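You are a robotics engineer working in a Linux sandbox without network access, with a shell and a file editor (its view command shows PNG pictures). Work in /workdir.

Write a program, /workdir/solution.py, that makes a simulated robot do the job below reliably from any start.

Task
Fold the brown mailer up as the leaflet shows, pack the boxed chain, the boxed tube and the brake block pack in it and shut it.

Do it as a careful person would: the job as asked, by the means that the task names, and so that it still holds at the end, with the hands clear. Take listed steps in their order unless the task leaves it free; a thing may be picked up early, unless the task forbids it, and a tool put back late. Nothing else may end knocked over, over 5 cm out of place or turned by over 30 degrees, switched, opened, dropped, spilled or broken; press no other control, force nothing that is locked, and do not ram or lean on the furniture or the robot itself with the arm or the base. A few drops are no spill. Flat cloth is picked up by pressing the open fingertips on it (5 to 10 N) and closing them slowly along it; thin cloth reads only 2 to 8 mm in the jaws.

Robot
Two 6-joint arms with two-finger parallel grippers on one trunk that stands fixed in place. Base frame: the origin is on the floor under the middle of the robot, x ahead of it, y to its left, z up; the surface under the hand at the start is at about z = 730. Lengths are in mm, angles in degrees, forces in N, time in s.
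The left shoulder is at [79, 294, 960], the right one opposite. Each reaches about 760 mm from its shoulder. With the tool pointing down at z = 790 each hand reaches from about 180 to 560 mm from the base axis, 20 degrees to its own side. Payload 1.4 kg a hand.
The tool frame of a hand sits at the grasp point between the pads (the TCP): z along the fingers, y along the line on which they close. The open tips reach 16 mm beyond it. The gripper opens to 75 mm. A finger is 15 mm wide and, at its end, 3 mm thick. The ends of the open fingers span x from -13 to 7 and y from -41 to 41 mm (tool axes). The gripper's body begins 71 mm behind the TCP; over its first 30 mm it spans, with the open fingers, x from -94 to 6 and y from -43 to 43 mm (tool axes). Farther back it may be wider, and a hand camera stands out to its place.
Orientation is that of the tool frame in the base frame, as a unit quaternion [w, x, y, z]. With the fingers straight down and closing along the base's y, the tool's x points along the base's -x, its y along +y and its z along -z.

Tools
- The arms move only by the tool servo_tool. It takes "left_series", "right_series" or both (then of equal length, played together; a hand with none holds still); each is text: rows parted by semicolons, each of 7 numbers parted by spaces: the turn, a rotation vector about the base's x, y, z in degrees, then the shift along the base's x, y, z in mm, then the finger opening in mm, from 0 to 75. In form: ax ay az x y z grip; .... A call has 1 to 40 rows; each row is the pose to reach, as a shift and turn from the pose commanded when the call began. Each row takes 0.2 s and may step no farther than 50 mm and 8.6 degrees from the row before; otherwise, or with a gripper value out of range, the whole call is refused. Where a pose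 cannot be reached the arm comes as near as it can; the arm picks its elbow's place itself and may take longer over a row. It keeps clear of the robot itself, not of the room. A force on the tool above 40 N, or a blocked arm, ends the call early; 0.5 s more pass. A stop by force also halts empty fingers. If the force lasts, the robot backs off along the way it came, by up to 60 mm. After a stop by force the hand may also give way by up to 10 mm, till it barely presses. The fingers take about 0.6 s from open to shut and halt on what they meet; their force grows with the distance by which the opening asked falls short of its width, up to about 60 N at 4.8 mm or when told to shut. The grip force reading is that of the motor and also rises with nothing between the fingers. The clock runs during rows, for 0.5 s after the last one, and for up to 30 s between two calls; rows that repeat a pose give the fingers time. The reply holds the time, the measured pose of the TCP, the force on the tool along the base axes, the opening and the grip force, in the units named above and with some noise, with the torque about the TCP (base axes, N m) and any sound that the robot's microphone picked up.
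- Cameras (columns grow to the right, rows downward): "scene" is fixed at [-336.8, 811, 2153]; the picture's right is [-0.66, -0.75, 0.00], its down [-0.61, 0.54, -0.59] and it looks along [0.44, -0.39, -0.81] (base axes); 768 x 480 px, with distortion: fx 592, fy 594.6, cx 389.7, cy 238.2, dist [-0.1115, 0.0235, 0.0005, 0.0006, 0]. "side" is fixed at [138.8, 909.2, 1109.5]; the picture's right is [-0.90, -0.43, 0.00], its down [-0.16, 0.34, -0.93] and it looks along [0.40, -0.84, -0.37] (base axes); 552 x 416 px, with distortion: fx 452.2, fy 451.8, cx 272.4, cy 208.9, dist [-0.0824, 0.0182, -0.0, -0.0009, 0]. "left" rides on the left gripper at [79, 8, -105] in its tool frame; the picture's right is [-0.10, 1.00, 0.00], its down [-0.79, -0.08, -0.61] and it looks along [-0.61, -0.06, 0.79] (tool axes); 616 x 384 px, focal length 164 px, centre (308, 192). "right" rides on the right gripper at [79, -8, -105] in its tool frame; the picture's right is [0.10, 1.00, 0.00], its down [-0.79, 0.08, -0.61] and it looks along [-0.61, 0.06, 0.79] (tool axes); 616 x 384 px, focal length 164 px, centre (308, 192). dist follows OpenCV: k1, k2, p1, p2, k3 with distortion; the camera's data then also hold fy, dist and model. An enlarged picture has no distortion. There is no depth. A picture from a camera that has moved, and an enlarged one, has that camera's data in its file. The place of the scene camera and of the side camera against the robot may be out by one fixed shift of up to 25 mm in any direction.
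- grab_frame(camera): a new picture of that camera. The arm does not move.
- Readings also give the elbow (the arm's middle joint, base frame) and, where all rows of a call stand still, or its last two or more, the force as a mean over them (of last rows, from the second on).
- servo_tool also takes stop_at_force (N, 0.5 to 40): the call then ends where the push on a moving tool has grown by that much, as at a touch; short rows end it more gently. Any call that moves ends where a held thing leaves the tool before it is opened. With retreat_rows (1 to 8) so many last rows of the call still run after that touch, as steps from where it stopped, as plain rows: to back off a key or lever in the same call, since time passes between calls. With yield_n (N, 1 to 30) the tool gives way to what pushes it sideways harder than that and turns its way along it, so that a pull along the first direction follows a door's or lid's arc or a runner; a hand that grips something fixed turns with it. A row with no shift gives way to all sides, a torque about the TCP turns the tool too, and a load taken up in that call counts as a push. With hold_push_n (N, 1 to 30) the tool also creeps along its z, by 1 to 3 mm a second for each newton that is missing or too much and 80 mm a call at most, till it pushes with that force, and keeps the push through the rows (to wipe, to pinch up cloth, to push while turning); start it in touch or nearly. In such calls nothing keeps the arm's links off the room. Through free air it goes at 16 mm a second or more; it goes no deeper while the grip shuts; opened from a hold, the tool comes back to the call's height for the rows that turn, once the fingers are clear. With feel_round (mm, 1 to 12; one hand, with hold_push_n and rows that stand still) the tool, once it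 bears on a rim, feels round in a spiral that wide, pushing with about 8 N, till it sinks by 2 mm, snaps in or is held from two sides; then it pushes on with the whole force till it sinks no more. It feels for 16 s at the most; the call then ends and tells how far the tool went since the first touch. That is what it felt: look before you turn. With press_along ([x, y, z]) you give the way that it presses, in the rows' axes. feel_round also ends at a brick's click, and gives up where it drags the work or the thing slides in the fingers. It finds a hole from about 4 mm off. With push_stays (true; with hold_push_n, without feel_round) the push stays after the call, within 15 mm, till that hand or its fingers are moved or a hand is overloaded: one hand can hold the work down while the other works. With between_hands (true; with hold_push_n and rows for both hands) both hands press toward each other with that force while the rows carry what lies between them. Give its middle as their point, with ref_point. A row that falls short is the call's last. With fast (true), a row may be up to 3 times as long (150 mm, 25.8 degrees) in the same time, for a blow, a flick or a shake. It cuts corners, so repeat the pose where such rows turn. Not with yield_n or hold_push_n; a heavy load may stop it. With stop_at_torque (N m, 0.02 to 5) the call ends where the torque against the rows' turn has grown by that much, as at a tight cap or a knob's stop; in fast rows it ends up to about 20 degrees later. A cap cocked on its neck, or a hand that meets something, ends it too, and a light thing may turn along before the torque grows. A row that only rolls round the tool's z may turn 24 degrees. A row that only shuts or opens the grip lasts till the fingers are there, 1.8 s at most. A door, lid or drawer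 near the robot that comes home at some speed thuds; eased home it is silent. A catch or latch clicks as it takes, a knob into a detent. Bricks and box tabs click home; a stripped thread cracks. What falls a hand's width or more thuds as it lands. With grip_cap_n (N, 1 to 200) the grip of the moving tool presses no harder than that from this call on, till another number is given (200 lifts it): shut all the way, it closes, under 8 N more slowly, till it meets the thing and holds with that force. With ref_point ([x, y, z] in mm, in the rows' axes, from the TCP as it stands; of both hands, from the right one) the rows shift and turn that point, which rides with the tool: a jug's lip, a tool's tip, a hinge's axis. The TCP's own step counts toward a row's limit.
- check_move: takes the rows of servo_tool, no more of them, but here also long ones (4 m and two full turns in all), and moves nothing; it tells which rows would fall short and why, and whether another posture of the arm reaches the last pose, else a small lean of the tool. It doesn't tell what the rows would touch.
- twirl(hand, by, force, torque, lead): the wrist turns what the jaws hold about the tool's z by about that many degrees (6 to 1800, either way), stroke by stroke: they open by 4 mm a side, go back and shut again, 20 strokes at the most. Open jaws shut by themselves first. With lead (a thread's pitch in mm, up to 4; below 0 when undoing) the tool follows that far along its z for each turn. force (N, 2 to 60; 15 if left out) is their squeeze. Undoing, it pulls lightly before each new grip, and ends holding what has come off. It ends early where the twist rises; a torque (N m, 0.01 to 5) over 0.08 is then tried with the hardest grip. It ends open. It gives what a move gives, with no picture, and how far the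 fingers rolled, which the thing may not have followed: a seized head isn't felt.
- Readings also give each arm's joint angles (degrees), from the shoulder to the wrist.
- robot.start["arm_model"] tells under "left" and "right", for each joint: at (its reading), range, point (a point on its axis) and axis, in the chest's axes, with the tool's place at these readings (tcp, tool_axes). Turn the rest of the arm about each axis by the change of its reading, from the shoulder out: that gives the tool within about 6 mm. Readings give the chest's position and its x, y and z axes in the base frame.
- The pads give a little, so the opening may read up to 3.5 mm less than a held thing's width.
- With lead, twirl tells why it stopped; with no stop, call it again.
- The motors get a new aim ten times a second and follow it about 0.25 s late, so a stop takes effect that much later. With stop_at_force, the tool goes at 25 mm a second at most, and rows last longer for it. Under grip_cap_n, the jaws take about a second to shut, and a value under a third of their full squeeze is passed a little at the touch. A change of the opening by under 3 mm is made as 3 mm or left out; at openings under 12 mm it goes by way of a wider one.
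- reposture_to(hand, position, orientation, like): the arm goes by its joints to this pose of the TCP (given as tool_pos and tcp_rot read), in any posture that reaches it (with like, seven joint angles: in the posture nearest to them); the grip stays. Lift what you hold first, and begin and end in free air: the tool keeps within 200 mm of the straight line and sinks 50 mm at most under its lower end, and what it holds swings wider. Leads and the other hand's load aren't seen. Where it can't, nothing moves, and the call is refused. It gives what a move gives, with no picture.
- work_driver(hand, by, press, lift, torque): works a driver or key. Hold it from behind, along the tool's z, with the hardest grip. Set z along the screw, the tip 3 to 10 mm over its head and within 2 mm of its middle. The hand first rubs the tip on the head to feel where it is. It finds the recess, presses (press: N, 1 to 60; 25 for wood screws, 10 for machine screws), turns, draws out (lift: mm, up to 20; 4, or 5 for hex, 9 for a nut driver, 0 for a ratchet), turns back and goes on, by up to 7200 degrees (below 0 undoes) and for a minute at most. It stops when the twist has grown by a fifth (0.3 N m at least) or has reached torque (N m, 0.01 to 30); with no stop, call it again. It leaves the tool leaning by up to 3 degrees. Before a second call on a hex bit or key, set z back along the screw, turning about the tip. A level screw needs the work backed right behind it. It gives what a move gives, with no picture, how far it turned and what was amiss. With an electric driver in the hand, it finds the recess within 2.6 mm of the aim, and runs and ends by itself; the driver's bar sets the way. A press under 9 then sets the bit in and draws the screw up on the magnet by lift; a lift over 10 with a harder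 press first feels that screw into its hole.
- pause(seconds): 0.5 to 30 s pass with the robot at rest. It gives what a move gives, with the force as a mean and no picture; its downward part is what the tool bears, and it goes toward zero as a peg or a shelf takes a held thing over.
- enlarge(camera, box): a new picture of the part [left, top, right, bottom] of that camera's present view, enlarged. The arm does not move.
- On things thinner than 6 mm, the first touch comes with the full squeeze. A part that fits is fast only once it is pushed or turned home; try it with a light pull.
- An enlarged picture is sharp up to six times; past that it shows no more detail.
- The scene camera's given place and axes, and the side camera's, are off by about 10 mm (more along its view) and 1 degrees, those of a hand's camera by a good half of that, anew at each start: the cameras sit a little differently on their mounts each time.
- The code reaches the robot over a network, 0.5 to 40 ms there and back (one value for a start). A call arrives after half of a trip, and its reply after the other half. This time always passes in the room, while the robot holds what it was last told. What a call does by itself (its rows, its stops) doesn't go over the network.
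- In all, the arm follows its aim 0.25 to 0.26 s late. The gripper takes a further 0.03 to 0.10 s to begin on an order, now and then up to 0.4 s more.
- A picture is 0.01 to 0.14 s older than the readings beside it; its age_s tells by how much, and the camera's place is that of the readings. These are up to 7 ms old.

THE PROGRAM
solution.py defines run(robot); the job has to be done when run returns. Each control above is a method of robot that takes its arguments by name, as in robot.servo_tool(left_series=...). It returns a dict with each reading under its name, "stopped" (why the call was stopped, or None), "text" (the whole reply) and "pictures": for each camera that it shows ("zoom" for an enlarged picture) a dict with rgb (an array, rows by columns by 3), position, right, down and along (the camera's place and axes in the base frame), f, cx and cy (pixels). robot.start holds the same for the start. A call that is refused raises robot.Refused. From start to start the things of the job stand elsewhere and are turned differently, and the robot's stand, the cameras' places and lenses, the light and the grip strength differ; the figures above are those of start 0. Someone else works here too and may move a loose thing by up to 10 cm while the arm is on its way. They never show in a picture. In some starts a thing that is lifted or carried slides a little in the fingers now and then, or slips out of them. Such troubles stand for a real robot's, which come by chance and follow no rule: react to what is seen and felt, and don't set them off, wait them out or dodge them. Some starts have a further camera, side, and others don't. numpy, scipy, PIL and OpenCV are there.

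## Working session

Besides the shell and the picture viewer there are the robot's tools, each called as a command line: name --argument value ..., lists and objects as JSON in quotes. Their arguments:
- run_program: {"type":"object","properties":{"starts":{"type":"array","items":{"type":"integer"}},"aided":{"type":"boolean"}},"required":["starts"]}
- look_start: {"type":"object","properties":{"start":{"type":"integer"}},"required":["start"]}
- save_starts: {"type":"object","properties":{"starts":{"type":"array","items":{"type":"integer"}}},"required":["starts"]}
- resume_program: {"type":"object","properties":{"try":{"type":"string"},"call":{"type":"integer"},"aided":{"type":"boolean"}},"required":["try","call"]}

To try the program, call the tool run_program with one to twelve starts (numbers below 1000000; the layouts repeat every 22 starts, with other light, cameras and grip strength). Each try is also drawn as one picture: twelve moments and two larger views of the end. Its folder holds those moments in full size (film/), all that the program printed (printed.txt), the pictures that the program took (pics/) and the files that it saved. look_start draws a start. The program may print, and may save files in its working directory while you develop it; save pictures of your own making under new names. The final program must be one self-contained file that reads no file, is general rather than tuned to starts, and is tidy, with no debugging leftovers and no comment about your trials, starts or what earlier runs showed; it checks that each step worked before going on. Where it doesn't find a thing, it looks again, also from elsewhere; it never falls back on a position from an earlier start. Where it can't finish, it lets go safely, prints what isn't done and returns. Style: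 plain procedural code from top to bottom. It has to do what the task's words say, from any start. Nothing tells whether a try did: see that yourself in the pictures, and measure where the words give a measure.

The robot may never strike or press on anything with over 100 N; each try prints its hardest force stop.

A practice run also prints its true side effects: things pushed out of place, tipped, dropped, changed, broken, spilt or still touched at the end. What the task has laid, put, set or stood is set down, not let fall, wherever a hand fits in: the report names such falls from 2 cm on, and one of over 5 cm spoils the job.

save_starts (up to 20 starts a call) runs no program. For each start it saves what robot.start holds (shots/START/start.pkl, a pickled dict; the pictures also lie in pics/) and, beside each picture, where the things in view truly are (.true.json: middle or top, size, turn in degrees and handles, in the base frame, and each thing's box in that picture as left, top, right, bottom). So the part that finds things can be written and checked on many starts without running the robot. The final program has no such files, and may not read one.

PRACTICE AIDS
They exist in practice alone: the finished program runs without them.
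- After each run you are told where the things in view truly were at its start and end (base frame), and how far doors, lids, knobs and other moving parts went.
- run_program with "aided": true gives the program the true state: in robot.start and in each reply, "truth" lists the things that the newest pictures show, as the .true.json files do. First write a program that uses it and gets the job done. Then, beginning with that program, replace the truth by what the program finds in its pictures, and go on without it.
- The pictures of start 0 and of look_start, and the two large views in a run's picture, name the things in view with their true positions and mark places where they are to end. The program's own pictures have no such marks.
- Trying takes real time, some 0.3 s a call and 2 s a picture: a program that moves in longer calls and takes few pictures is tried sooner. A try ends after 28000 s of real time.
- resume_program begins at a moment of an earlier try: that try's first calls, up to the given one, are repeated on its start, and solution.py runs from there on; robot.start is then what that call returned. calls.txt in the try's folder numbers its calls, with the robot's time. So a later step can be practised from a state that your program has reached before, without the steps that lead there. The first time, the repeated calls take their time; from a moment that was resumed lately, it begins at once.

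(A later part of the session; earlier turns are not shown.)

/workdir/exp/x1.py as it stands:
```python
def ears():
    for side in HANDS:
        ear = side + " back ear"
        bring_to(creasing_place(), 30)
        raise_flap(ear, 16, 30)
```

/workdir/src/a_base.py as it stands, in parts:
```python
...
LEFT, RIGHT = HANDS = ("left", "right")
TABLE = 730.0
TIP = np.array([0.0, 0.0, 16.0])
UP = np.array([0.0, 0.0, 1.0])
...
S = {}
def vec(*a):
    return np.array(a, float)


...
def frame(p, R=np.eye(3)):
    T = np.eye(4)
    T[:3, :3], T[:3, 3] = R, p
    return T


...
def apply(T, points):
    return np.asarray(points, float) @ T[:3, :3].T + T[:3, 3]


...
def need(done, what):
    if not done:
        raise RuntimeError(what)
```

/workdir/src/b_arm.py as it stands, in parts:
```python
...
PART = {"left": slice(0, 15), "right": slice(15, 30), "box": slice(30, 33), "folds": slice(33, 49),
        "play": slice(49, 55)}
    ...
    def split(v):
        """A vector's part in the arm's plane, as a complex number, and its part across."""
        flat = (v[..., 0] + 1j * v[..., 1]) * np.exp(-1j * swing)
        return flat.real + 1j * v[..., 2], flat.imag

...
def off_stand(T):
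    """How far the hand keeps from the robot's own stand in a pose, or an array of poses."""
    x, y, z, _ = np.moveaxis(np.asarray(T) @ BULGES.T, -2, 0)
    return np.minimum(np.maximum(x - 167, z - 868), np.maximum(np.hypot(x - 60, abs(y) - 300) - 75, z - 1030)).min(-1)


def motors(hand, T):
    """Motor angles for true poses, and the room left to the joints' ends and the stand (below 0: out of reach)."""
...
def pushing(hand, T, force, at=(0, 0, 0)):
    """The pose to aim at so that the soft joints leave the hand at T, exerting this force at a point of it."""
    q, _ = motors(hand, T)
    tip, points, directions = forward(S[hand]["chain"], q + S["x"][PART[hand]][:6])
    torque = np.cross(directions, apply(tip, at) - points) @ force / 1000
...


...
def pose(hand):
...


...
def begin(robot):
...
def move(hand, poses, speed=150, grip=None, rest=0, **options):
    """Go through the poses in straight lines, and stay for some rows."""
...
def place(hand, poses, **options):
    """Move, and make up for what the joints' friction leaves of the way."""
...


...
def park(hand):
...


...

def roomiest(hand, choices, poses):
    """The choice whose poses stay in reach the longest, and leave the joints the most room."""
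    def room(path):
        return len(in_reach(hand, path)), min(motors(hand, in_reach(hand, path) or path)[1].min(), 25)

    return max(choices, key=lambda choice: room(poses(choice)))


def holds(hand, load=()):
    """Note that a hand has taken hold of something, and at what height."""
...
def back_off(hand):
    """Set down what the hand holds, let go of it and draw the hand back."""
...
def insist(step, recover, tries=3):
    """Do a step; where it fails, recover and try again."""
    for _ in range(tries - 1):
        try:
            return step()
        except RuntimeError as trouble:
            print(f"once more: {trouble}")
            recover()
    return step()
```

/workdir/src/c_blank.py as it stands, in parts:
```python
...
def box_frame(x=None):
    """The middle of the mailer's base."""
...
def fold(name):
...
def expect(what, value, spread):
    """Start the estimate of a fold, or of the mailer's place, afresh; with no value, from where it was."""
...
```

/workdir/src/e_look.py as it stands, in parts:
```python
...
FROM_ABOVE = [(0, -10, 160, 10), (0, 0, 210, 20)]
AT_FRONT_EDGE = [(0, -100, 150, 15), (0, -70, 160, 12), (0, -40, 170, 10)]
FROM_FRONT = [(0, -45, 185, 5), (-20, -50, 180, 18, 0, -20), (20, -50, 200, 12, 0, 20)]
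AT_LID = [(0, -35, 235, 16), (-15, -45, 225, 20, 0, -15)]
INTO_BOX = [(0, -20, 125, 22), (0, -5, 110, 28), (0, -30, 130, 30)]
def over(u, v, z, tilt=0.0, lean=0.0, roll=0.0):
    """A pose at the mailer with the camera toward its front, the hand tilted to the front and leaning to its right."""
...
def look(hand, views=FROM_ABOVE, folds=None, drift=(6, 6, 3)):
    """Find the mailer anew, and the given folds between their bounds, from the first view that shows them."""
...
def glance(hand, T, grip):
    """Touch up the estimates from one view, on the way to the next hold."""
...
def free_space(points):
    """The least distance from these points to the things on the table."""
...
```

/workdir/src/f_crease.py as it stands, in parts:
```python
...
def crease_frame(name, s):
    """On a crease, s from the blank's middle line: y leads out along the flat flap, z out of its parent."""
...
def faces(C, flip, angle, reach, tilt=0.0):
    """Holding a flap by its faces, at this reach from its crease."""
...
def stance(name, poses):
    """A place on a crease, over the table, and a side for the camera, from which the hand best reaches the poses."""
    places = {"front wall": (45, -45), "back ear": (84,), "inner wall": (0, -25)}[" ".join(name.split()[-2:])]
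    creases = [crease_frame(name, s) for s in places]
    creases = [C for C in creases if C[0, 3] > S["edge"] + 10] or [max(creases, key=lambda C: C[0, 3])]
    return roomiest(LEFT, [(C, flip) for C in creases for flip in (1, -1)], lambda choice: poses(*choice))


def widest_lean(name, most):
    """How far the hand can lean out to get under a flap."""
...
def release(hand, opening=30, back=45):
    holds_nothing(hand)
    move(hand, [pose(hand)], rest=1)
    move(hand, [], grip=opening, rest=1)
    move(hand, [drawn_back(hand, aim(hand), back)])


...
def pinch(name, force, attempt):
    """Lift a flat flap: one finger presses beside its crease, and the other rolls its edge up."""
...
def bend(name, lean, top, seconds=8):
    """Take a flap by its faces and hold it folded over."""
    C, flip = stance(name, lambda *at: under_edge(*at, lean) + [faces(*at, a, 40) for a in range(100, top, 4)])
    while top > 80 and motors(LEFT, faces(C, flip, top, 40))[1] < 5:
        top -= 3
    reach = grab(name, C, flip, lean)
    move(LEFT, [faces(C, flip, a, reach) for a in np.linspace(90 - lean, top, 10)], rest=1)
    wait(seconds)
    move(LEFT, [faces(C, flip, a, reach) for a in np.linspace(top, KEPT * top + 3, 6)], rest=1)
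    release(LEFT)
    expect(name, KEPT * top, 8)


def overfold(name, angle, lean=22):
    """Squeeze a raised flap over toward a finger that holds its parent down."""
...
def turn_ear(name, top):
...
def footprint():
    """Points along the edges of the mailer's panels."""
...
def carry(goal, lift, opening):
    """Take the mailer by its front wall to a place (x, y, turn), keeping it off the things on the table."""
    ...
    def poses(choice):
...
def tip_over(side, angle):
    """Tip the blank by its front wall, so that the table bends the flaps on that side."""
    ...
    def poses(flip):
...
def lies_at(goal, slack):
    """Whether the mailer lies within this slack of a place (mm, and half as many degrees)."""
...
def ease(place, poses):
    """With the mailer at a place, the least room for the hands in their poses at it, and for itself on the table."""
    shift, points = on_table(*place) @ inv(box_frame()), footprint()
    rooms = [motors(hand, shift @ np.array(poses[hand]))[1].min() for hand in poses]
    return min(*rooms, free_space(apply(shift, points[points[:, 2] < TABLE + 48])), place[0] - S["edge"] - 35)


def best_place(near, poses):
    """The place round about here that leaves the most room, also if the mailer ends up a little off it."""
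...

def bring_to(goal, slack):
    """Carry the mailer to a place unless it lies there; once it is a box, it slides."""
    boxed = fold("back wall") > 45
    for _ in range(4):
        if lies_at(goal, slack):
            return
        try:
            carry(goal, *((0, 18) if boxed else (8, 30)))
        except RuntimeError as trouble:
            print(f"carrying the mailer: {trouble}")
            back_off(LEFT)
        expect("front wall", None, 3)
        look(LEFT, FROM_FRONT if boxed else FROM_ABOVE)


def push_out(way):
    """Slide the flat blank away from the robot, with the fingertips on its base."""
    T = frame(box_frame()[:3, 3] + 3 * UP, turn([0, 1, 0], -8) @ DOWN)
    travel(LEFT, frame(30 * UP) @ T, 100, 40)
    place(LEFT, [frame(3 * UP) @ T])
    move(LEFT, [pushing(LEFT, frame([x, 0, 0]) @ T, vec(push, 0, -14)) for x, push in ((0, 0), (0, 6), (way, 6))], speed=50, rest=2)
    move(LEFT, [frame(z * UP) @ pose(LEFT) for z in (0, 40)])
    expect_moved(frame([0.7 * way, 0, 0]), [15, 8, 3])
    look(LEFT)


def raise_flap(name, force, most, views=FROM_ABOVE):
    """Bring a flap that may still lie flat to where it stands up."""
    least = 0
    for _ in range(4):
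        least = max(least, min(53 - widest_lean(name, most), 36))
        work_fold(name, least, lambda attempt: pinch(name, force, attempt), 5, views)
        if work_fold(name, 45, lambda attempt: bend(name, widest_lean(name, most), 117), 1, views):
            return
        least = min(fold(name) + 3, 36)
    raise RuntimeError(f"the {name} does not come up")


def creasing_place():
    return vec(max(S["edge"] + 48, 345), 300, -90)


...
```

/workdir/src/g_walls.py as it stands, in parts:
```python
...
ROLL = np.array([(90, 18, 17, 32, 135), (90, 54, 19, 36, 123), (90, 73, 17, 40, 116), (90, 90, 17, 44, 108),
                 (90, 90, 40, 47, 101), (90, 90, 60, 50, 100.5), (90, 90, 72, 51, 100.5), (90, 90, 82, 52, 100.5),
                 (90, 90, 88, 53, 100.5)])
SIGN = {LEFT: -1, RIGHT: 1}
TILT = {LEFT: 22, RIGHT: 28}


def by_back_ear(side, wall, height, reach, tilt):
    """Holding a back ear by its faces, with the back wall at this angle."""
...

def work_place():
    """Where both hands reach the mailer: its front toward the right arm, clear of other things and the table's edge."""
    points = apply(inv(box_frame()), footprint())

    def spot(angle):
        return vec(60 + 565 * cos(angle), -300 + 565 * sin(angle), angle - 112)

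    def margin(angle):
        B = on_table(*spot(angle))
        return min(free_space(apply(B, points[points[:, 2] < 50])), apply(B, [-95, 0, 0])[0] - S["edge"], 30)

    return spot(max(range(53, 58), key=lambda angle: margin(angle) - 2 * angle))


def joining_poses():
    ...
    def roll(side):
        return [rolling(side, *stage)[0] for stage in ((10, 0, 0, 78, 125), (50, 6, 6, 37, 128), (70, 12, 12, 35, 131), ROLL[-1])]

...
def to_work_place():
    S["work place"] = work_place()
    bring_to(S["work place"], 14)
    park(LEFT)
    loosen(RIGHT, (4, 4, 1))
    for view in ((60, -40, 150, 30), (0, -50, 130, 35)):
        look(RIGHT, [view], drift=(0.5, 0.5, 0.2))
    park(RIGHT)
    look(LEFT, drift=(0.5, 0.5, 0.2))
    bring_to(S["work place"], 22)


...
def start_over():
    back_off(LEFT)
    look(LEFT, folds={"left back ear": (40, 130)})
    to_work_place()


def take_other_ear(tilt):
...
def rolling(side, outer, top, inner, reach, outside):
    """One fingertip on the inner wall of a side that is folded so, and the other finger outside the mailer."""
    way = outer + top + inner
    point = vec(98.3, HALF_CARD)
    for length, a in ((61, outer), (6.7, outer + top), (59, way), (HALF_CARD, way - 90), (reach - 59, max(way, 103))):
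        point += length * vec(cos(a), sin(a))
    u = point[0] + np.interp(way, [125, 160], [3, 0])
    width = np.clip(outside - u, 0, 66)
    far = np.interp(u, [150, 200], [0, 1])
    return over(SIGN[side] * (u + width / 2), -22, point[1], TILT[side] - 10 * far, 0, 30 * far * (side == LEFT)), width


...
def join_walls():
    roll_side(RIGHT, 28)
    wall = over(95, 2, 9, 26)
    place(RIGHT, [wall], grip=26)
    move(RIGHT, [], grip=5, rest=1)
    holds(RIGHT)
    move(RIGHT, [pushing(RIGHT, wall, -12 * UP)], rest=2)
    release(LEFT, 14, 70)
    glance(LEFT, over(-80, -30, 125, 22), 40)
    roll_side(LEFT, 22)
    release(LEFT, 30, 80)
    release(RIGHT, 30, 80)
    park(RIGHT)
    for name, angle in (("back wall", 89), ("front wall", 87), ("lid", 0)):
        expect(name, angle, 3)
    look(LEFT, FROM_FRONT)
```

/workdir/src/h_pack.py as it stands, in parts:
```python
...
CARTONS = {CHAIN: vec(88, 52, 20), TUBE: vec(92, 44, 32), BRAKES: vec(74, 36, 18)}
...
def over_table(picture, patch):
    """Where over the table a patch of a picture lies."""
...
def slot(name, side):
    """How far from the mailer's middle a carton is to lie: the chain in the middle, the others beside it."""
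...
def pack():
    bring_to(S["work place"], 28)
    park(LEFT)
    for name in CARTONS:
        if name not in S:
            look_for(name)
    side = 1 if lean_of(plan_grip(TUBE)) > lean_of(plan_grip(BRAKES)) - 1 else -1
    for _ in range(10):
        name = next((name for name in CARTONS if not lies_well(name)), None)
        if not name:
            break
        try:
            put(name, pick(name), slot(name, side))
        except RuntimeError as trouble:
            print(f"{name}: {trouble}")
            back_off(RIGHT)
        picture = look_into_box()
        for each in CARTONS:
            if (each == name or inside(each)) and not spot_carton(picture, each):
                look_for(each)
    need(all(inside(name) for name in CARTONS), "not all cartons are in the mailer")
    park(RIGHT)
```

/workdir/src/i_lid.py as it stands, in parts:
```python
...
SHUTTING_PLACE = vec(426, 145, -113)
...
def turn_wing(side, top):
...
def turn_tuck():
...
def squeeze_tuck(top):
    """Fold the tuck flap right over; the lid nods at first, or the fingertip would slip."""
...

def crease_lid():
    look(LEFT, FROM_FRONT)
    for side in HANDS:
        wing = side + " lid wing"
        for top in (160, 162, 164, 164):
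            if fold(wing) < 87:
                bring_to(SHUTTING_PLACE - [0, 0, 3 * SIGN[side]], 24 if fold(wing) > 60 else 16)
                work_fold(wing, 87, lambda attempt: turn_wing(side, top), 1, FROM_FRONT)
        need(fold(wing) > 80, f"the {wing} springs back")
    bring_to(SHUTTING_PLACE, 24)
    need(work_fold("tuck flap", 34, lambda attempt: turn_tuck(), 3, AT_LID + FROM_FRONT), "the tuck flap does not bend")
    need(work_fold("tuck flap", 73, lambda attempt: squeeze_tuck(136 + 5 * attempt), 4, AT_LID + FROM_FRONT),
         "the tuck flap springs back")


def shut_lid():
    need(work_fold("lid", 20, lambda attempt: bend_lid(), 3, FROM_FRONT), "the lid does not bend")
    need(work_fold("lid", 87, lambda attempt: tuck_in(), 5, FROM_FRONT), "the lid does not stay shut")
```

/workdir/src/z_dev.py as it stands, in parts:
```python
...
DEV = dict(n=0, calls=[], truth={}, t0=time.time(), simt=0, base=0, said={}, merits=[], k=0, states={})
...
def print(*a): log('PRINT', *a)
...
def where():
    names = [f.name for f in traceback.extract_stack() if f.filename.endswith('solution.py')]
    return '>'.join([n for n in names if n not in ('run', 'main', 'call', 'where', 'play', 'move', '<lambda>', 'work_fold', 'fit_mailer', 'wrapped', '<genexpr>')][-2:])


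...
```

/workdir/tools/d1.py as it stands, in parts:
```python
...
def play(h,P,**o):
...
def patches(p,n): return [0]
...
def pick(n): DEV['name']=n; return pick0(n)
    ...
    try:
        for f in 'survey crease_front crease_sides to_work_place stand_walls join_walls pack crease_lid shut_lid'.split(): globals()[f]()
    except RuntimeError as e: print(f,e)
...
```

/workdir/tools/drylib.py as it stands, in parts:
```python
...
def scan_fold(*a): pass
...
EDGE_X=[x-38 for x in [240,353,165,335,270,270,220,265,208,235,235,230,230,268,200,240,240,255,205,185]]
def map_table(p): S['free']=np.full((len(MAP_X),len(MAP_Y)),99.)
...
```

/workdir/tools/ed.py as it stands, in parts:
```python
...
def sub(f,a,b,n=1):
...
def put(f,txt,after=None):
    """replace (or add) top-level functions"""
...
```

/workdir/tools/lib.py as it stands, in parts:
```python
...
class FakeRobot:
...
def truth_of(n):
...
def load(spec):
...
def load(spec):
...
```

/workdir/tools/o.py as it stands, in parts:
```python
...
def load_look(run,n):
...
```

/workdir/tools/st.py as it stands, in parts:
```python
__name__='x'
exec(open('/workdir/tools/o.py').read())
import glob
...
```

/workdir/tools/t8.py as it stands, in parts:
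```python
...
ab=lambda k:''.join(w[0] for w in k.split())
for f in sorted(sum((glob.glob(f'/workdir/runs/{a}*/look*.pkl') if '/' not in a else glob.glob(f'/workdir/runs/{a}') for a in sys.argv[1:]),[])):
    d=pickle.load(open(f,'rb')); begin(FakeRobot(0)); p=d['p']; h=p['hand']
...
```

```bash
cd /workdir && cat > /tmp/e.py <<'EOF'
exec(open('/workdir/tools/ed.py').read())
sub('f_crease','place[0] - S["edge"] - 35)','place[0] - S["edge"] - 45)')
put('f_crease','''
def make_room(near, poses):
    """Bring the mailer to where the hands have room for their poses at it, unless they have that where it lies."""
    for slack in (8, 5):
        best = best_place(near, poses())
        if ease(S["x"][PART["box"]], poses()) < min(ease(best, poses()) - 5, 7):
            bring_to(best, slack, 1)
''','bring_to')
sub('f_crease','def bring_to(goal, slack):','def bring_to(goal, slack, tries=3):')
sub('f_crease','''    for _ in range(4):
        if lies_at(goal, slack):
            return
        try:
            carry(goal, *((0, 18) if boxed else (8, 30)))
        except RuntimeError as trouble:
            print(f"carrying the mailer: {trouble}")
            back_off(LEFT)
''','''    for _ in range(tries):
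        if lies_at(goal, slack):
            return
        went_well(LEFT, lambda: carry(goal, *((0, 18) if boxed else (8, 30))))
''')
sub('f_crease','for slack in (8, 5):','for slack in (8, 6, 4):')
put('b_arm','''
def went_well(hand, step):
    """Do a step; where it fails, let go and draw the hand back."""
    try:
        step()
    except RuntimeError as trouble:
        print(f"setback: {trouble}")
        back_off(hand)
        return False
    return True
''','back_off')
sub('b_arm','once more: {trouble}','setback: {trouble}')
drop('f_crease','work_fold','raise_flap','creasing_place','crease_front','crease_sides')
put('f_crease','''
def work_fold(name, least, step, home=None, tries=4, views=FROM_ABOVE):
    """Repeat a step, with the mailer at home and a look after each, till a fold rests at this angle or more."""
    slack = 20
    for attempt in range(tries):
        before = fold(name)
        if before >= least:
            break
        if home is not None:
            bring_to(home, slack, 2)
        slack = 24 if went_well(LEFT, lambda: step(attempt)) else 8
        look(LEFT, views, {name: (max(before - 30, -1), 112)})
    return fold(name) >= least


def raise_flap(name, force, most, attempt):
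    """Pinch a flap up till a finger fits under its edge, and from then on bend it."""
    lean = widest_lean(name, most)
    if fold(name) < min(52 - lean + attempt, 36):
        pinch(name, force, attempt % 5)
    else:
        bend(name, lean, 117)


def raise_back_ear(name, attempt):
    if fold(name) < 58:
        raise_flap(name, 16, 30, attempt)
    else:
        overfold(name, 157 if fold(name) < 76 else 162)


def creasing_place():
    places = [vec(max(S["edge"] + 48, x), 300, -90) for x in (360, 355, 350, 345)]
    return max(places, key=lambda place: min(ease(place, {}), 10))


def crease_front():
    look(LEFT)
    for _ in range(4):
        if widest_lean("front wall", 38) < 20 and box_frame()[0, 3] < 385 and free_space(footprint() + [30, 0, 0]) > 5:
            push_out(30)
    wall = "front wall"
    need(work_fold(wall, 45, lambda attempt: raise_flap(wall, 25, 38, attempt), None, 12, AT_FRONT_EDGE + FROM_ABOVE),
         "the front wall does not come up")
    home = creasing_place()
    work_fold(wall, 75, lambda attempt: bend(wall, 10, 135, 16), home, 3)
    need(fold(wall) > 66, "the front wall does not stay up")
    for side in HANDS:
        ear = side + " front ear"
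        work_fold(ear, 83, lambda attempt: turn_ear(ear, min(155 + 4 * attempt, 163)), home)
        need(fold(ear) > 72, f"the {ear} springs back")


def crease_sides():
    home = creasing_place()
    for side in HANDS:
        need(work_fold(side + " outer wall", 18, lambda attempt: tip_over(side, 65), home), f"the {side} side does not come up")
    for side in HANDS:
        ear = side + " back ear"
        work_fold(ear, 83, lambda attempt: raise_back_ear(ear, attempt), home - [0, 0, 3 * SIGN[side]], 8)
        need(fold(ear) > 72, f"the {ear} springs back")
''','push_out')
sub('f_crease','faces(C, flip, top, 40))[1] < 5:\n        top -= 3','faces(C, flip, top, 40))[1] < 3:\n        top -= 2')
sub('g_walls','SIGN = {LEFT: -1, RIGHT: 1}\n','')
sub('a_base','TABLE = 730.0','SIGN = {LEFT: -1, RIGHT: 1}\nTABLE = 730.0')
drop('g_walls','work_place')
sub('g_walls','TILT = {LEFT: 22, RIGHT: 28}','TILT = {LEFT: 22, RIGHT: 28}\nBETWEEN_HANDS = vec(405, 155, -59)')
sub('g_walls','''    S["work place"] = work_place()
    bring_to(S["work place"], 14)
''','''    make_room(BETWEEN_HANDS, joining_poses)
''')
sub('g_walls','    bring_to(S["work place"], 22)','    make_room(BETWEEN_HANDS, joining_poses)')
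put('g_walls','''
def clamp_ears(v, drop):
    """Take both left ears where they meet, draw the front one down by a light grip, and then hold them fast."""
    glance(LEFT, over(-95, -18, 100, 24), 28)
    tilt = next((t for t in (44, 41, 38, 35) if motors(LEFT, [over(-94, v, z, t) for z in (6, 24)])[1].min() > 2), 32)
    v -= (44 - tilt) / 4
    place(LEFT, [over(-95, v - 3, 60, 30), over(-94, v, 8 + drop, tilt)])
    move(LEFT, [], grip=0, grip_cap_n=10, rest=2)
    need(S[LEFT]["width"] > 1, "the fingers missed the ears")
    move(LEFT, [pushing(LEFT, over(-93, v + 3, 8, tilt), -8 * UP)], speed=25, rest=3)
    move(LEFT, [], grip_cap_n=50, rest=2)
    holds(LEFT)


def stand_walls():
    """Raise the back wall, and hold it and the front wall upright with the left hand on their ears."""
    path, raised = insist(take_back_ear, start_over)
    move(LEFT, path, speed=80, rest=2)
    expect("back wall", raised, 6)
    expect("lid", 0, 4)
    wall, tilt, v, drop = 86.5, 31 - raised, 4.5, np.clip(91 - fold("front wall"), 11, 17)
    insist(lambda: take_other_ear(tilt), lambda: back_off(RIGHT))
    release(LEFT, 24, 15)
    move(LEFT, [over(-95, 12, 95, 42), over(-95, -18, 100, 24)])
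    for tries_left in range(5, -1, -1):
        move(RIGHT, [pushing(RIGHT, by_back_ear(RIGHT, wall, 34, 43, tilt), -f * UP) for f in (0, 8)], speed=60, rest=2)
        expect("back wall", wall, 4)
        insist(lambda: clamp_ears(v, drop), lambda: back_off(LEFT))
        release(RIGHT, 20, 60)
        move(LEFT, [pushing(LEFT, pose(LEFT), -8 * UP)], rest=1)
        for name, angle in (("back wall", 88), ("front wall", 86), ("lid", -1), ("left outer wall", None)):
            expect(name, angle, 4)
        glance(RIGHT, over(80, -30, 125, 28), 40)
        front, back = fold("front wall"), fold("back wall")
        if 83.5 < front < 91 and 83.5 < back < 90.3 or not tries_left:  # only then does a side fit over the ears
            break
        wall -= np.clip(back - 88, -2, 2)
        v, drop = (v - 2, drop) if front < 81.5 else (v, drop + np.clip(88 - front, -3, 3))
        insist(lambda: take_other_ear(tilt), lambda: back_off(RIGHT))
        release(LEFT, 20, 60)
        expect("front wall", 79, 4)


def wrap_side(side):
    """Raise a side and wrap it over the ears."""
    flat = [fold(side + part) for part in SIDE] + [40, 125]
    stages = np.vstack([np.linspace(flat, ROLL[0], 16)] + [np.linspace(a, b, 6)[1:] for a, b in zip(ROLL, ROLL[1:])])
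    rows = [rolling(side, *stage) for stage in stages]
    outside = frame(12 * SIGN[side] * box_frame()[:3, 0]) @ rows[0][0]
    move(side, [frame(50 * UP) @ outside, outside], grip=0, grip_cap_n=200, rest=1)
    play(side, rows[:16] + rows[15:16])
    play(side, rows[16:36])
    with contextlib.suppress(RuntimeError):
        play(side, rows[36:] + rows[-1:])
        move(side, [], grip=6.5, rest=1)
    need(S[side]["width"] > 7.6, f"the {side} side has slipped off the finger")


def find_side(side):
    release(side, 30, 70)
    look(side, [(SIGN[side] * 80, -30, 125, TILT[side])], dict(zip([side + part for part in SIDE], [(0, 92), (0, 60), (0, 60)])))


def roll_side(side):
    """Wrap a side over the ears and work its tabs into their slots."""
    s, tilt, clicks = SIGN[side], TILT[side], S["clicks"]
    insist(lambda: wrap_side(side), lambda: find_side(side))
    for squeeze, v in ((10, -10), (14, -10), (18, -22), (14, 2), (20, -10), (8, -10), (20, -16), (0, 0)):
        move(side, [], grip=26, grip_cap_n=200, rest=1)
        if S["clicks"] >= clicks + 2 or not squeeze:
            break
        place(side, [over(s * 95, v, 36, tilt)])
        move(side, [], grip=0, grip_cap_n=squeeze, rest=1)
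        with contextlib.suppress(RuntimeError):
            move(side, [over(s * 95, v, 14, tilt)], speed=20, rest=1)
    need(S["clicks"] > clicks, f"the {side} tabs do not click in")
    for part, angle in zip(SIDE, (90, 81, 98)):
        expect(side + part, angle, 1)
    for part in (" front ear", " back ear"):
        expect(side + part, 90, 0)
''')
sub('g_walls','TILT = {LEFT','SIDE = (" outer wall", " wall top", " inner wall")\nTILT = {LEFT')
sub('g_walls','roll_side(RIGHT, 28)','roll_side(RIGHT)')
sub('g_walls','''    glance(LEFT, over(-80, -30, 125, 22), 40)
    roll_side(LEFT, 22)''','''    expect("left outer wall", None, 4)
    glance(LEFT, over(-80, -30, 125, 22), 40)
    roll_side(LEFT)''')
sub('g_walls','-22, point[1], TILT','-22, max(point[1], 4), TILT')
sub('g_walls','(10, 0, 0, 78, 125), (50','(20, 0, 0, 40, 125), (50')
sub('f_crease','    move(hand, [], grip=opening, rest=1)\n','    move(hand, [], grip=opening, grip_cap_n=200, rest=1)\n')
put('h_pack','''
def packing_poses():
    return {RIGHT: [over(u, 0, z, 31) for u in (-57, 57) for z in (10, 85)], LEFT: [over(*FROM_FRONT[0])]}


def to_packing_place():
    make_room(BETWEEN_HANDS, packing_poses)
    park(LEFT)
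    S["packing place"] = S["x"][PART["box"]].copy()


def look_into_box():
    """Look into the mailer, once the left hand has fetched it back if it has got away."""
    picture = look(RIGHT, INTO_BOX, drift=(3, 3, 1))
    if lies_at(S["packing place"], 28):
        return picture
    park(RIGHT)
    look(LEFT, FROM_FRONT)
    to_packing_place()
    return look(RIGHT, INTO_BOX)
''','pick')
sub('h_pack','''    bring_to(S["work place"], 28)
    park(LEFT)
''','''    to_packing_place()
''')
sub('h_pack','''        try:
            put(name, pick(name), slot(name, side))
        except RuntimeError as trouble:
            print(f"{name}: {trouble}")
            back_off(RIGHT)
''','''        went_well(RIGHT, lambda: put(name, pick(name), slot(name, side)))
''')
put('i_lid','''
def crease_lid():
    look(LEFT, FROM_FRONT)
    for side in HANDS:
        wing, home = side + " lid wing", SHUTTING_PLACE - [0, 0, 3 * SIGN[side]]
        bring_to(home, 16)
        work_fold(wing, 87, lambda attempt: turn_wing(side, min(160 + 2 * attempt, 164)), home, 4, FROM_FRONT)
        need(fold(wing) > 80, f"the {wing} springs back")
    for least, step in ((34, lambda attempt: turn_tuck()), (73, lambda attempt: squeeze_tuck(136 + 5 * attempt))):
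        need(work_fold("tuck flap", least, step, SHUTTING_PLACE, 4, AT_LID + FROM_FRONT), "the tuck flap springs back")


def cartons_show(picture):
    places = [over_table(picture, patch) for name in CARTONS for patch in patches(picture, name)]
    return any(np.linalg.norm(place - box_frame()[:2, 3]) < 110 for place in places)


def shut_lid():
    for _ in range(8):
        pressed = fold("lid") > 20
        went_well(LEFT, tuck_in if pressed else bend_lid)
        picture = look(LEFT, FROM_FRONT, {"lid": (-3, 95 if pressed else 60)})
        if cartons_show(picture):
            scan_fold(picture, "lid", -3, 66)
        elif fold("lid") > 87:
            return
    raise RuntimeError("the lid does not stay shut")
''')
EOF
python3 /tmp/e.py; grep -n "^def " src/g_walls.py src/i_lid.py | cut -d: -f3 | cut -d'(' -f1 | tr '\n' ' '; cat > /tmp/q.py <<'EOF'
__name__='x'
exec(open('/workdir/tools/o.py').read())
for d in sorted(glob.glob('/workdir/runs/08[7-9]*')+glob.glob('/workdir/runs/09*')):
    r=d.split('/')[-1][1:].replace('_start','_'); out=[]
    for f in sorted(glob.glob(d+'/look*.pkl'))[-8:]:
        k=pickle.load(open(f,'rb'))
        if k['truth'].get('lid',{}).get('now',0)<15: continue
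        p,k=load_look(r,f[-8:-4]); scan_fold(p,'lid',-3,95); a=fold('lid'); scan_fold(p,'lid',-3,66)
        out.append(f"{f[-7:-4]}: true {k['truth']['lid']['now']:.0f} scan {a:.0f}/{fold('lid'):.0f} show {int(cartons_show(p))}")
    if out: print(r,' | '.join(out))
EOF
python3 /tmp/q.py; python3 tools/d1.py 2>&1 | cut -c1-200
```

```text
def by_back_ear def joining_poses def to_work_place def take_back_ear def start_over def take_other_ear def clamp_ears def stand_walls def wrap_side def find_side def rolling def roll_side def join_walls def lid_frame def by_wing def tuck_frame def by_tuck def one_finger def astride_tuck def on_lid def go_through def turn_wing def turn_tuck def squeeze_tuck def press_lid def bend_lid def tuck_in def crease_lid def cartons_show def shut_lid 87_3 672: true 37 scan 41/41 show 1 | 682: true 78 scan 83/65 show 0 | 691: true 91 scan 93/57 show 0
88_11 466: true 38 scan 41/41 show 1 | 478: true 78 scan 79/57 show 0 | 490: true 90 scan 91/55 show 0
88_2 473: true 35 scan 39/39 show 1 | 484: true 91 scan 87/59 show 0
89_22 519: true 31 scan 33/33 show 1 | 531: true 72 scan 75/65 show 0 | 543: true 73 scan 75/57 show 0 | 554: true 90 scan 93/55 show 0
89_26 464: true 40 scan 41/41 show 1 | 477: true 74 scan 77/65 show 0 | 489: true 77 scan 79/65 show 0 | 500: true 89 scan 91/55 show 0
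89_29 454: true 15 scan 7/7 show 1 | 462: true 15 scan 17/17 show 1 | 469: true 37 scan 93/41 show 1
90_31 536: true 35 scan 95/37 show 1
90_36 484: true 37 scan 41/41 show 1 | 496: true 91 scan 93/55 show 0
setback: the right side has slipped off the finger
setback: the right side has slipped off the finger
join_walls the right side has slipped off the finger
0 514 {}
setback: the right side has slipped off the finger
setback: the right side has slipped off the finger
join_walls the right side has slipped off the finger
1 520 {}
setback: the right side has slipped off the finger
setback: the right side has slipped off the finger
join_walls the right side has slipped off the finger
2 520 {}
setback: the right side has slipped off the finger
setback: the right side has slipped off the finger
join_walls the right side has slipped off the finger
3 518 {}
setback: the right side has slipped off the finger
setback: the right side has slipped off the finger
join_walls the right side has slipped off the finger
4 508 {}
setback: the right side has slipped off the finger
setback: the right side has slipped off the finger
join_walls the right side has slipped off the finger
5 515 {}
setback: the right side has slipped off the finger
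setback: the right side has slipped off the finger
join_walls the right side has slipped off the finger
6 536 {'went_well>pinch': -8}
setback: the right side has slipped off the finger
setback: the right side has slipped off the finger
join_walls the right side has slipped off the finger
7 513 {}
setback: the right side has slipped off the finger
setback: the right side has slipped off the finger
join_walls the right side has slipped off the finger
8 563 {'push_out': -6}
setback: the right side has slipped off the finger
setback: the right side has slipped off the finger
join_walls the right side has slipped off the finger
9 525 {}
setback: the right side has slipped off the finger
setback: the right side has slipped off the finger
join_walls the right side has slipped off the finger
10 541 {}
setback: the right side has slipped off the finger
setback: the right side has slipped off the finger
join_walls the right side has slipped off the finger
11 536 {}
setback: the right side has slipped off the finger
setback: the right side has slipped off the finger
join_walls the right side has slipped off the finger
12 554 {}
setback: the right side has slipped off the finger
setback: the right side has slipped off the finger
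join_walls the right side has slipped off the finger
13 510 {}
setback: the right side has slipped off the finger
setback: the right side has slipped off the finger
join_walls the right side has slipped off the finger
14 526 {}
setback: the right side has slipped off the finger
setback: the right side has slipped off the finger
join_walls the right side has slipped off the finger
15 513 {}
setback: the right side has slipped off the finger
setback: the right side has slipped off the finger
join_walls the right side has slipped off the finger
16 517 {}
setback: the right side has slipped off the finger
setback: the right side has slipped off the finger
join_walls the right side has slipped off the finger
17 512 {}
setback: the right side has slipped off the finger
setback: the right side has slipped off the finger
join_walls the right side has slipped off the finger
18 550 {}
setback: the right side has slipped off the finger
setback: the right side has slipped off the finger
join_walls the right side has slipped off the finger
19 525 {}
```

```bash
cd /workdir && cat tools/drylib.py
```

```text
# dry run: perfect tracking, no pictures; ROOM collects min joint room per primitive
exec(open('/workdir/tools/lib.py').read())
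exec(open('/workdir/tools/model.py').read().replace('def check(','def mcheck(').replace('def save(','def msave('))
ROOM={}; GAPS=False
def where():
    names=[f.name for f in traceback.extract_stack() if '/src/' in f.filename]
    return '>'.join([n for n in names if n not in ('run','main','play','move','<lambda>','work_fold','place','raise_flap','bring_to')][1:3])
def play(h,P,**o):
    w=where(); q,room=motors(h,[T for T,_ in P]); ROOM[w]=min(ROOM.get(w,99),round(room.min())); DEV['rows']=DEV.get('rows',0)+len(P)+2.5
    if GAPS:
        cs=[mcheck({h:P[j],other(h):(aim(other(h)),S[other(h)]['grip'])}) for j in sorted(set(list(range(0,len(P),5))+[len(P)-1]))]
        ROOM['GAP '+w]=min(ROOM.get('GAP '+w,99),min(int(c.split('GAP')[1]) for c in cs)-18)
        if any('PLATE' in c for c in cs): ROOM['PLATE '+w]=0
    S[h].update(sent=q[-1],joints=q[-1],grip=P[-1][1],width=68 if o.get('grip_cap_n')==10 and 'pinch' in w else max(P[-1][1],2.2))
def fit_mailer(*a): return True
def photo(h,box=None): return dict(hand=h)
def scan_fold(*a): pass
def see_fingertips(h): return True
def need(done,what):
    if not done and "missed" not in what and "click" not in what: raise RuntimeError(what)
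def wait(t): DEV['rows']=DEV.get('rows',0)+5*t
EDGE_X=[x-38 for x in [240,353,165,335,270,270,220,265,208,235,235,230,230,268,200,240,240,255,205,185]]
def map_table(p): S['free']=np.full((len(MAP_X),len(MAP_Y)),99.)
def tight(n=6):
    r={k:v for k,v in ROOM.items() if v<n}; ROOM.clear(); return r
import builtins; print=builtins.print
```

```bash
cd /workdir && sed -i 's/and "click" not in what/and "click" not in what and "slipped off" not in what/; s/'"'raise_flap','bring_to'"'/'"'raise_flap','bring_to','went_well','insist','raise_back_ear'"'/' tools/drylib.py && echo "def cartons_show(p): return False" >> tools/drylib.py && sed -i "s/'work_fold', 'fit_mailer'/'work_fold', 'went_well', 'insist', 'fit_mailer'/" src/z_dev.py && cat > /tmp/q.py <<'EOF'
exec(open('/workdir/tools/drylib.py').read())
play0=play
def play(h,P,**o):
    q,room=motors(h,[T for T,_ in P])
    if room.min()<2: i=room.argmin(); print(where(),S['x'][30:33],i,len(P),round(room.min()),q[i],P[i][0][:3,3],round(off_stand(P[i][0])))
    play0(h,P,**o)
for n in range(20):
    begin(FakeRobot(n)); TT=truth_of(n); m=TT['brown mailer']; S['edge']=EDGE_X[n]; DEV['rows']=0
    rng=np.random.default_rng(n)
    for k in (0,15): S['x'][k:k+6]=rng.normal(size=6)*[1,.5,.7,2,1,2]
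    expect('box',[*m['centre'][:2],m['yaw']],1); map_table(0); print(n,end=' '); crease_front()
EOF
python3 /tmp/q.py | cut -c1-200
```

```text
0 1 2 3 4 5 6 pinch [ 385.  220. -120.] 0 4 -3 [  5.5  18.  148.4  17.4  95.5  63.5] [252.1 258.8 728.9] 10
pinch [ 385.  220. -120.] 0 4 -3 [  5.4  17.8 148.3  18.   95.7  63.5] [251.1 259.8 729.9] 10
bend>grab [ 385.  220. -120.] 0 6 0 [-27.6  11.4 155.   -2.9  64.3  34.6] [312.3 313.9 767.3] 13
7 8 push_out [297. 132. -70.] 0 4 -4 [ 35.1  28.  129.2  18.4  96.7  33.5] [297. 132. 736.] 8
push_out [297. 132. -70.] 0 2 -4 [ 35.1  28.  129.2  18.4  96.7  33.5] [297. 132. 736.] 8
push_out [297. 132. -70.] 0 11 -6 [ 35.1  29.3 129.7  17.3  97.4  33.5] [294.9 136.2 728.4] 6
bend>grab [381. 132. -70.] 0 6 2 [ 63.9  35.8 113.1  29.2 120.   -8.5] [293.8  52.4 767.1] 7
9 10 11 pinch [ 359.   89. -120.] 0 4 2 [ 37.3  21.9 140.2  21.7  84.2 -81.2] [251.3 184.6 726.7] -2
12 13 14 15 16 17 18 bend>grab [405. 272.  28.] 9 11 1 [ 24.1  56.4  55.5  86.9 101.4  51.9] [420.4 150.8 832. ] 168
19 
```

```bash
cd /workdir && cat > /tmp/e.py <<'EOF'
exec(open('/workdir/tools/ed.py').read())
sub('f_crease','''    places = {"front wall": (45, -45), "back ear": (84,), "inner wall": (0, -25)}[" ".join(name.split()[-2:])]
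    creases = [crease_frame(name, s) for s in places]
''','''    creases = [crease_frame(name, s) for s in ((45, -45, 72, -72, 26, -26) if name == "front wall" else (84,))]
''')
sub('f_crease','for flip in (1, -1)], lambda choice: poses(*choice))','for flip in (1, -1)], lambda choice: poses(*choice), 10)')
sub('b_arm','def roomiest(hand, choices, poses):','def roomiest(hand, choices, poses, plenty=25):')
sub('b_arm','or path)[1].min(), 25)','or path)[1].min(), plenty)')
sub('f_crease','T = frame(box_frame()[:3, 3] + 3 * UP, turn','T = frame(apply(box_frame(), [0, 35, 3]), turn')
sub('f_crease','''            push_out(30)
''','''            went_well(LEFT, lambda: push_out(30))
            look(LEFT)
''')
sub('f_crease','''[15, 8, 3])
    look(LEFT)
''','''[15, 8, 3])
''')
EOF
python3 /tmp/e.py; python3 /tmp/q.py | cut -c1-200;  python3 tools/d1.py 2>&1 | cut -c1-200
```

```text
0 1 2 3 4 5 6 7 8 9 10 bend>grab [368.  15. -74.] 0 6 2 [ 71.6  57.4  70.4  50.8 116.2  -4.2] [283.6 -84.1 767. ] 6
11 12 13 14 15 16 17 18 19 
0 945 {}
1 960 {}
2 973 {}
3 936 {}
4 941 {}
5 948 {}
6 942 {}
7 964 {}
8 1000 {}
9 956 {}
10 948 {}
11 988 {}
12 976 {}
13 946 {}
14 977 {}
15 962 {}
16 950 {}
17 959 {}
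18 970 {}
19 959 {}
```

```bash
cd /workdir && cp -r src old/src_091 && python3 tools/build.py survey,crease_front,crease_sides,to_work_place,stand_walls,join_walls,pack,crease_lid,shut_lid,after
```

```text
(no output)
```

run_program --starts '[20,21,45,47,49,50,51,52,56,61,62,63]' --aided true

```text
start 20: the program ran to its end; ended at 687 s after 355 calls; force stops 0; side effects: spares mailer is still touched; spares mailer left front ear is still touched; spares mailer left back ear is still touched; spares mailer right inner is still touched; picture: runs/091_start20/film.png
truly, at the start (base frame, mm): brown mailer middle [402.0, 140.0, 731.0], turned -28.0 degrees; boxed chain middle [474.0, -193.0, 749.0], turned 92.0 degrees; brown mailer inside top [404.0, 144.0, 733.0], turned -28.0 degrees; boxed tube middle [392.0, -195.0, 755.0], turned 89.0 degrees; brake block pack middle [550.0, -192.0, 748.0], turned 91.0 degrees; brown mailer front wall middle [360.0, 61.0, 731.0], turned to 0.0 degrees (shut 90.0, open 0.0); brown mailer left front ear middle [254.0, 119.0, 731.0], turned to -0.0 degrees (shut 90.0, open 0.0); bicycle spares board middle [472.0, -193.0, 734.0], turned 91.0 degrees; brown mailer left outer wall middle [288.0, 201.0, 731.0], turned to -0.0 degrees (shut 90.0, open 0.0); brown mailer left wall top middle [259.0, 217.0, 731.0], turned to -0.0 degrees (shut 90.0, open 0.0); brown mailer right front ear middle [468.0, 5.0, 731.0], turned to -0.0 degrees (shut 90.0, open 0.0); brown mailer left inner wall middle [229.0, 232.0, 731.0], turned to -0.0 degrees (shut 90.0, open 0.0); brown mailer back wall middle [444.0, 219.0, 731.0], turned to -0.0 degrees (shut 90.0, open 0.0); brown mailer left back ear middle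 [337.0, 275.0, 731.0], turned to 0.0 degrees (shut 90.0, open 0.0); brown mailer right outer wall middle [516.0, 79.0, 731.0], turned to -0.0 degrees (shut 90.0, open 0.0); brown mailer right wall top middle [546.0, 63.0, 731.0], turned to 0.0 degrees (shut 90.0, open 0.0)
truly, at the end (base frame, mm): brown mailer middle [424.0, 142.0, 731.0], turned -66.0 degrees; boxed chain middle [474.0, -193.0, 749.0], turned 92.0 degrees; brown mailer inside top [428.0, 144.0, 733.0], turned -66.0 degrees; boxed tube middle [392.0, -195.0, 755.0], turned 89.0 degrees; brake block pack middle [550.0, -192.0, 748.0], turned 91.0 degrees; brown mailer right front ear middle [430.0, 41.0, 763.0], turned to 89.6 degrees (shut 90.0, open 0.0); brown mailer right outer wall middle [464.0, 52.0, 762.0], turned to 89.7 degrees (shut 90.0, open 0.0); brown mailer right inner wall middle [459.0, 64.0, 767.0], turned to 106.7 degrees (shut 90.0, open 0.0); brown mailer left front ear middle [354.0, 212.0, 763.0], turned to 95.7 degrees (shut 90.0, open 0.0); brown mailer left outer wall middle [373.0, 257.0, 746.0], turned to 27.7 degrees (shut 90.0, open 0.0); brown mailer right wall top middle [462.0, 55.0, 794.0], turned to 60.3 degrees (shut 90.0, open 0.0); brown mailer left back ear middle [421.0, 241.0, 764.0], turned to 97.3 degrees (shut 90.0, open 0.0); brown mailer right back ear middle [496.0, 70.0, 764.0], turned to 89.5 degrees (shut 90.0, open 0.0); brown mailer left wall top middle [361.0, 285.0, 762.0], turned to 1.0 degrees (shut 90.0, open 0.0); brown mailer front wall middle [367.0, 117.0, 762.0], turned to 84.4 degrees (shut 90.0, open 0.0); brown mailer left inner wall middle [350.0, 311.0, 778.0], turned to 1.1 degrees (shut 90.0, open 0.0)
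truly, parts that move: brown mailer front wall turns from 90 (shut) to 0 (open) degrees: 0 at the start, 0 to 131.3 on the way, 84.4 at the end; brown mailer left front ear turns from 90 (shut) to 0 (open) degrees: -0 at the start, -0 to 148.4 on the way, 95.7 at the end; brown mailer left outer wall turns from 90 (shut) to 0 (open) degrees: -0 at the start, -0 to 62.8 on the way, 27.7 at the end; brown mailer left wall top turns from 90 (shut) to 0 (open) degrees: -0 at the start, -0 to 1.7 on the way, 1 at the end; brown mailer right front ear turns from 90 (shut) to 0 (open) degrees: -0 at the start, -0 to 150 on the way, 89.6 at the end; brown mailer left inner wall turns from 90 (shut) to 0 (open) degrees: -0 at the start, -0 to 1.4 on the way, 1.1 at the end; brown mailer back wall turns from 90 (shut) to 0 (open) degrees: -0 at the start, -0.1 to 90.1 on the way, 83.1 at the end; brown mailer left back ear turns from 90 (shut) to 0 (open) degrees: 0 at the start, 0 to 155 on the way, 97.3 at the end

start 21: the program ran to its end; ended at 251 s after 169 calls; force stops 0; side effects: none; picture: runs/091_start21/film.png
truly, at the start (base frame, mm): brown mailer middle [315.0, 225.0, 731.0], turned -109.0 degrees; boxed chain middle [472.0, -139.0, 749.0], turned 66.0 degrees; brown mailer inside top [319.0, 224.0, 733.0], turned -109.0 degrees; boxed tube middle [397.0, -105.0, 755.0], turned 63.0 degrees; brake block pack middle [541.0, -171.0, 748.0], turned 65.0 degrees; brown mailer back wall middle [400.0, 196.0, 731.0], turned to -0.0 degrees (shut 90.0, open 0.0); brown mailer front wall middle [231.0, 254.0, 731.0], turned to 0.0 degrees (shut 90.0, open 0.0); brown mailer left outer wall middle [357.0, 347.0, 731.0], turned to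 -0.0 degrees (shut 90.0, open 0.0); brown mailer right outer wall middle [274.0, 103.0, 731.0], turned to -0.0 degrees (shut 90.0, open 0.0); brown mailer left back ear middle [438.0, 312.0, 731.0], turned to 0.0 degrees (shut 90.0, open 0.0); brown mailer right back ear middle [360.0, 82.0, 731.0], turned to 0.0 degrees (shut 90.0, open 0.0); brown mailer left front ear middle [271.0, 368.0, 731.0], turned to -0.0 degrees (shut 90.0, open 0.0); brown mailer right front ear middle [193.0, 139.0, 731.0], turned to -0.0 degrees (shut 90.0, open 0.0); brown mailer left wall top middle [368.0, 380.0, 731.0], turned to 0.0 degrees (shut 90.0, open 0.0); brown mailer lid middle [483.0, 168.0, 731.0], turned to -0.0 degrees (shut 90.0, open 0.0); brown mailer right wall top middle [263.0, 71.0, 731.0], turned to 0.0 degrees (shut 90.0, open 0.0)
truly, at the end (base frame, mm): brown mailer middle [368.0, 221.0, 731.0], turned -109.0 degrees; boxed chain middle [472.0, -139.0, 749.0], turned 66.0 degrees; brown mailer inside top [371.0, 220.0, 733.0], turned -109.0 degrees; boxed tube middle [397.0, -105.0, 755.0], turned 63.0 degrees; brake block pack middle [541.0, -171.0, 748.0], turned 65.0 degrees; brown mailer front wall middle [283.0, 250.0, 732.0], turned to 0.0 degrees (shut 90.0, open 0.0); brown mailer left front ear middle [323.0, 364.0, 732.0], turned to 0.0 degrees (shut 90.0, open 0.0); brown mailer right front ear middle [245.0, 135.0, 732.0], turned to 0.1 degrees (shut 90.0, open 0.0); brown mailer left outer wall middle [409.0, 343.0, 732.0], turned to 0.0 degrees (shut 90.0, open 0.0); brown mailer right outer wall middle [326.0, 99.0, 732.0], turned to 0.0 degrees (shut 90.0, open 0.0); brown mailer left wall top middle [420.0, 375.0, 732.0], turned to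 -0.0 degrees (shut 90.0, open 0.0); brown mailer back wall middle [453.0, 192.0, 731.0], turned to -0.0 degrees (shut 90.0, open 0.0); brown mailer right wall top middle [315.0, 67.0, 732.0], turned to -0.0 degrees (shut 90.0, open 0.0); brown mailer left inner wall middle [431.0, 407.0, 732.0], turned to -0.0 degrees (shut 90.0, open 0.0); brown mailer right inner wall middle [305.0, 35.0, 732.0], turned to 0.0 degrees (shut 90.0, open 0.0); brown mailer left back ear middle [490.0, 307.0, 732.0], turned to 0.0 degrees (shut 90.0, open 0.0)
truly, parts that move: brown mailer back wall turns from 90 (shut) to 0 (open) degrees: -0 at the start, -0 to -0 on the way, -0 at the end; brown mailer front wall turns from 90 (shut) to 0 (open) degrees: 0 at the start, 0 to 0 on the way, 0 at the end; brown mailer left outer wall turns from 90 (shut) to 0 (open) degrees: -0 at the start, -0 to -0 on the way, 0 at the end; brown mailer right outer wall turns from 90 (shut) to 0 (open) degrees: -0 at the start, -0 to -0 on the way, 0 at the end; brown mailer left back ear turns from 90 (shut) to 0 (open) degrees: 0 at the start, 0 to 0 on the way, 0 at the end; brown mailer right back ear turns from 90 (shut) to 0 (open) degrees: 0 at the start, 0 to 0 on the way, 0 at the end; brown mailer left front ear turns from 90 (shut) to 0 (open) degrees: -0 at the start, -0 to -0 on the way, 0 at the end; brown mailer right front ear turns from 90 (shut) to 0 (open) degrees: -0 at the start, -0 to 0.1 on the way, 0.1 at the end

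start 45: the program ran to its end; ended at 751 s after 371 calls; force stops 3, the hardest at 48 N; side effects: spares mailer front is still touched; spares mailer right side is still touched; spares mailer right inner is still touched; picture: runs/091_start45/film.png
truly, at the start (base frame, mm): brown mailer middle [434.0, 298.0, 731.0], turned -98.0 degrees; boxed chain middle [654.0, -149.0, 749.0], turned 57.0 degrees; brown mailer inside top [438.0, 298.0, 733.0], turned -98.0 degrees; boxed tube middle [586.0, -104.0, 755.0], turned 54.0 degrees; brake block pack middle [718.0, -191.0, 748.0], turned 56.0 degrees; brown mailer right front ear middle [330.0, 190.0, 731.0], turned to -0.0 degrees (shut 90.0, open 0.0); brown mailer right outer wall middle [417.0, 170.0, 731.0], turned to -0.0 degrees (shut 90.0, open 0.0); brown mailer front wall middle [346.0, 311.0, 731.0], turned to -0.0 degrees (shut 90.0, open 0.0); brown mailer right wall top middle [412.0, 137.0, 731.0], turned to 0.0 degrees (shut 90.0, open 0.0); brown mailer right inner wall middle [407.0, 104.0, 731.0], turned to 0.0 degrees (shut 90.0, open 0.0); brown mailer right back ear middle [505.0, 166.0, 731.0], turned to 0.0 degrees (shut 90.0, open 0.0); brown mailer back wall middle [523.0, 286.0, 731.0], turned to -0.0 degrees (shut 90.0, open 0.0); brown mailer left front ear middle [364.0, 430.0, 731.0], turned to -0.0 degrees (shut 90.0, open 0.0); brown mailer left outer wall middle [452.0, 426.0, 731.0], turned to -0.0 degrees (shut 90.0, open 0.0); brown mailer right lid wing middle [596.0, 165.0, 731.0], turned to 0.0 degrees (shut 90.0, open 0.0); brown mailer left back ear middle [539.0, 406.0, 731.0], turned to 0.0 degrees (shut 90.0, open 0.0)
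truly, at the end (base frame, mm): brown mailer middle [418.0, 128.0, 731.0], turned -68.0 degrees; boxed chain middle [654.0, -149.0, 749.0], turned 57.0 degrees; brown mailer inside top [422.0, 129.0, 733.0], turned -68.0 degrees; boxed tube middle [586.0, -104.0, 755.0], turned 54.0 degrees; brake block pack middle [718.0, -191.0, 748.0], turned 56.0 degrees; brown mailer right outer wall middle [456.0, 37.0, 762.0], turned to 89.7 degrees (shut 90.0, open 0.0); brown mailer right inner wall middle [453.0, 43.0, 764.0], turned to 101.6 degrees (shut 90.0, open 0.0); brown mailer right front ear middle [422.0, 26.0, 762.0], turned to 89.5 degrees (shut 90.0, open 0.0); brown mailer right wall top middle [454.0, 40.0, 793.0], turned to 78.8 degrees (shut 90.0, open 0.0); brown mailer right back ear middle [486.0, 53.0, 762.0], turned to 89.5 degrees (shut 90.0, open 0.0); brown mailer left front ear middle [350.0, 202.0, 762.0], turned to 89.5 degrees (shut 90.0, open 0.0); brown mailer left outer wall middle [370.0, 244.0, 746.0], turned to 27.3 degrees (shut 90.0, open 0.0); brown mailer left wall top middle [359.0, 272.0, 761.0], turned to 0.8 degrees (shut 90.0, open 0.0); brown mailer front wall middle [362.0, 104.0, 762.0], turned to 86.3 degrees (shut 90.0, open 0.0); brown mailer left inner wall middle [347.0, 298.0, 777.0], turned to 0.9 degrees (shut 90.0, open 0.0); brown mailer left back ear middle [414.0, 229.0, 762.0], turned to 89.8 degrees (shut 90.0, open 0.0)
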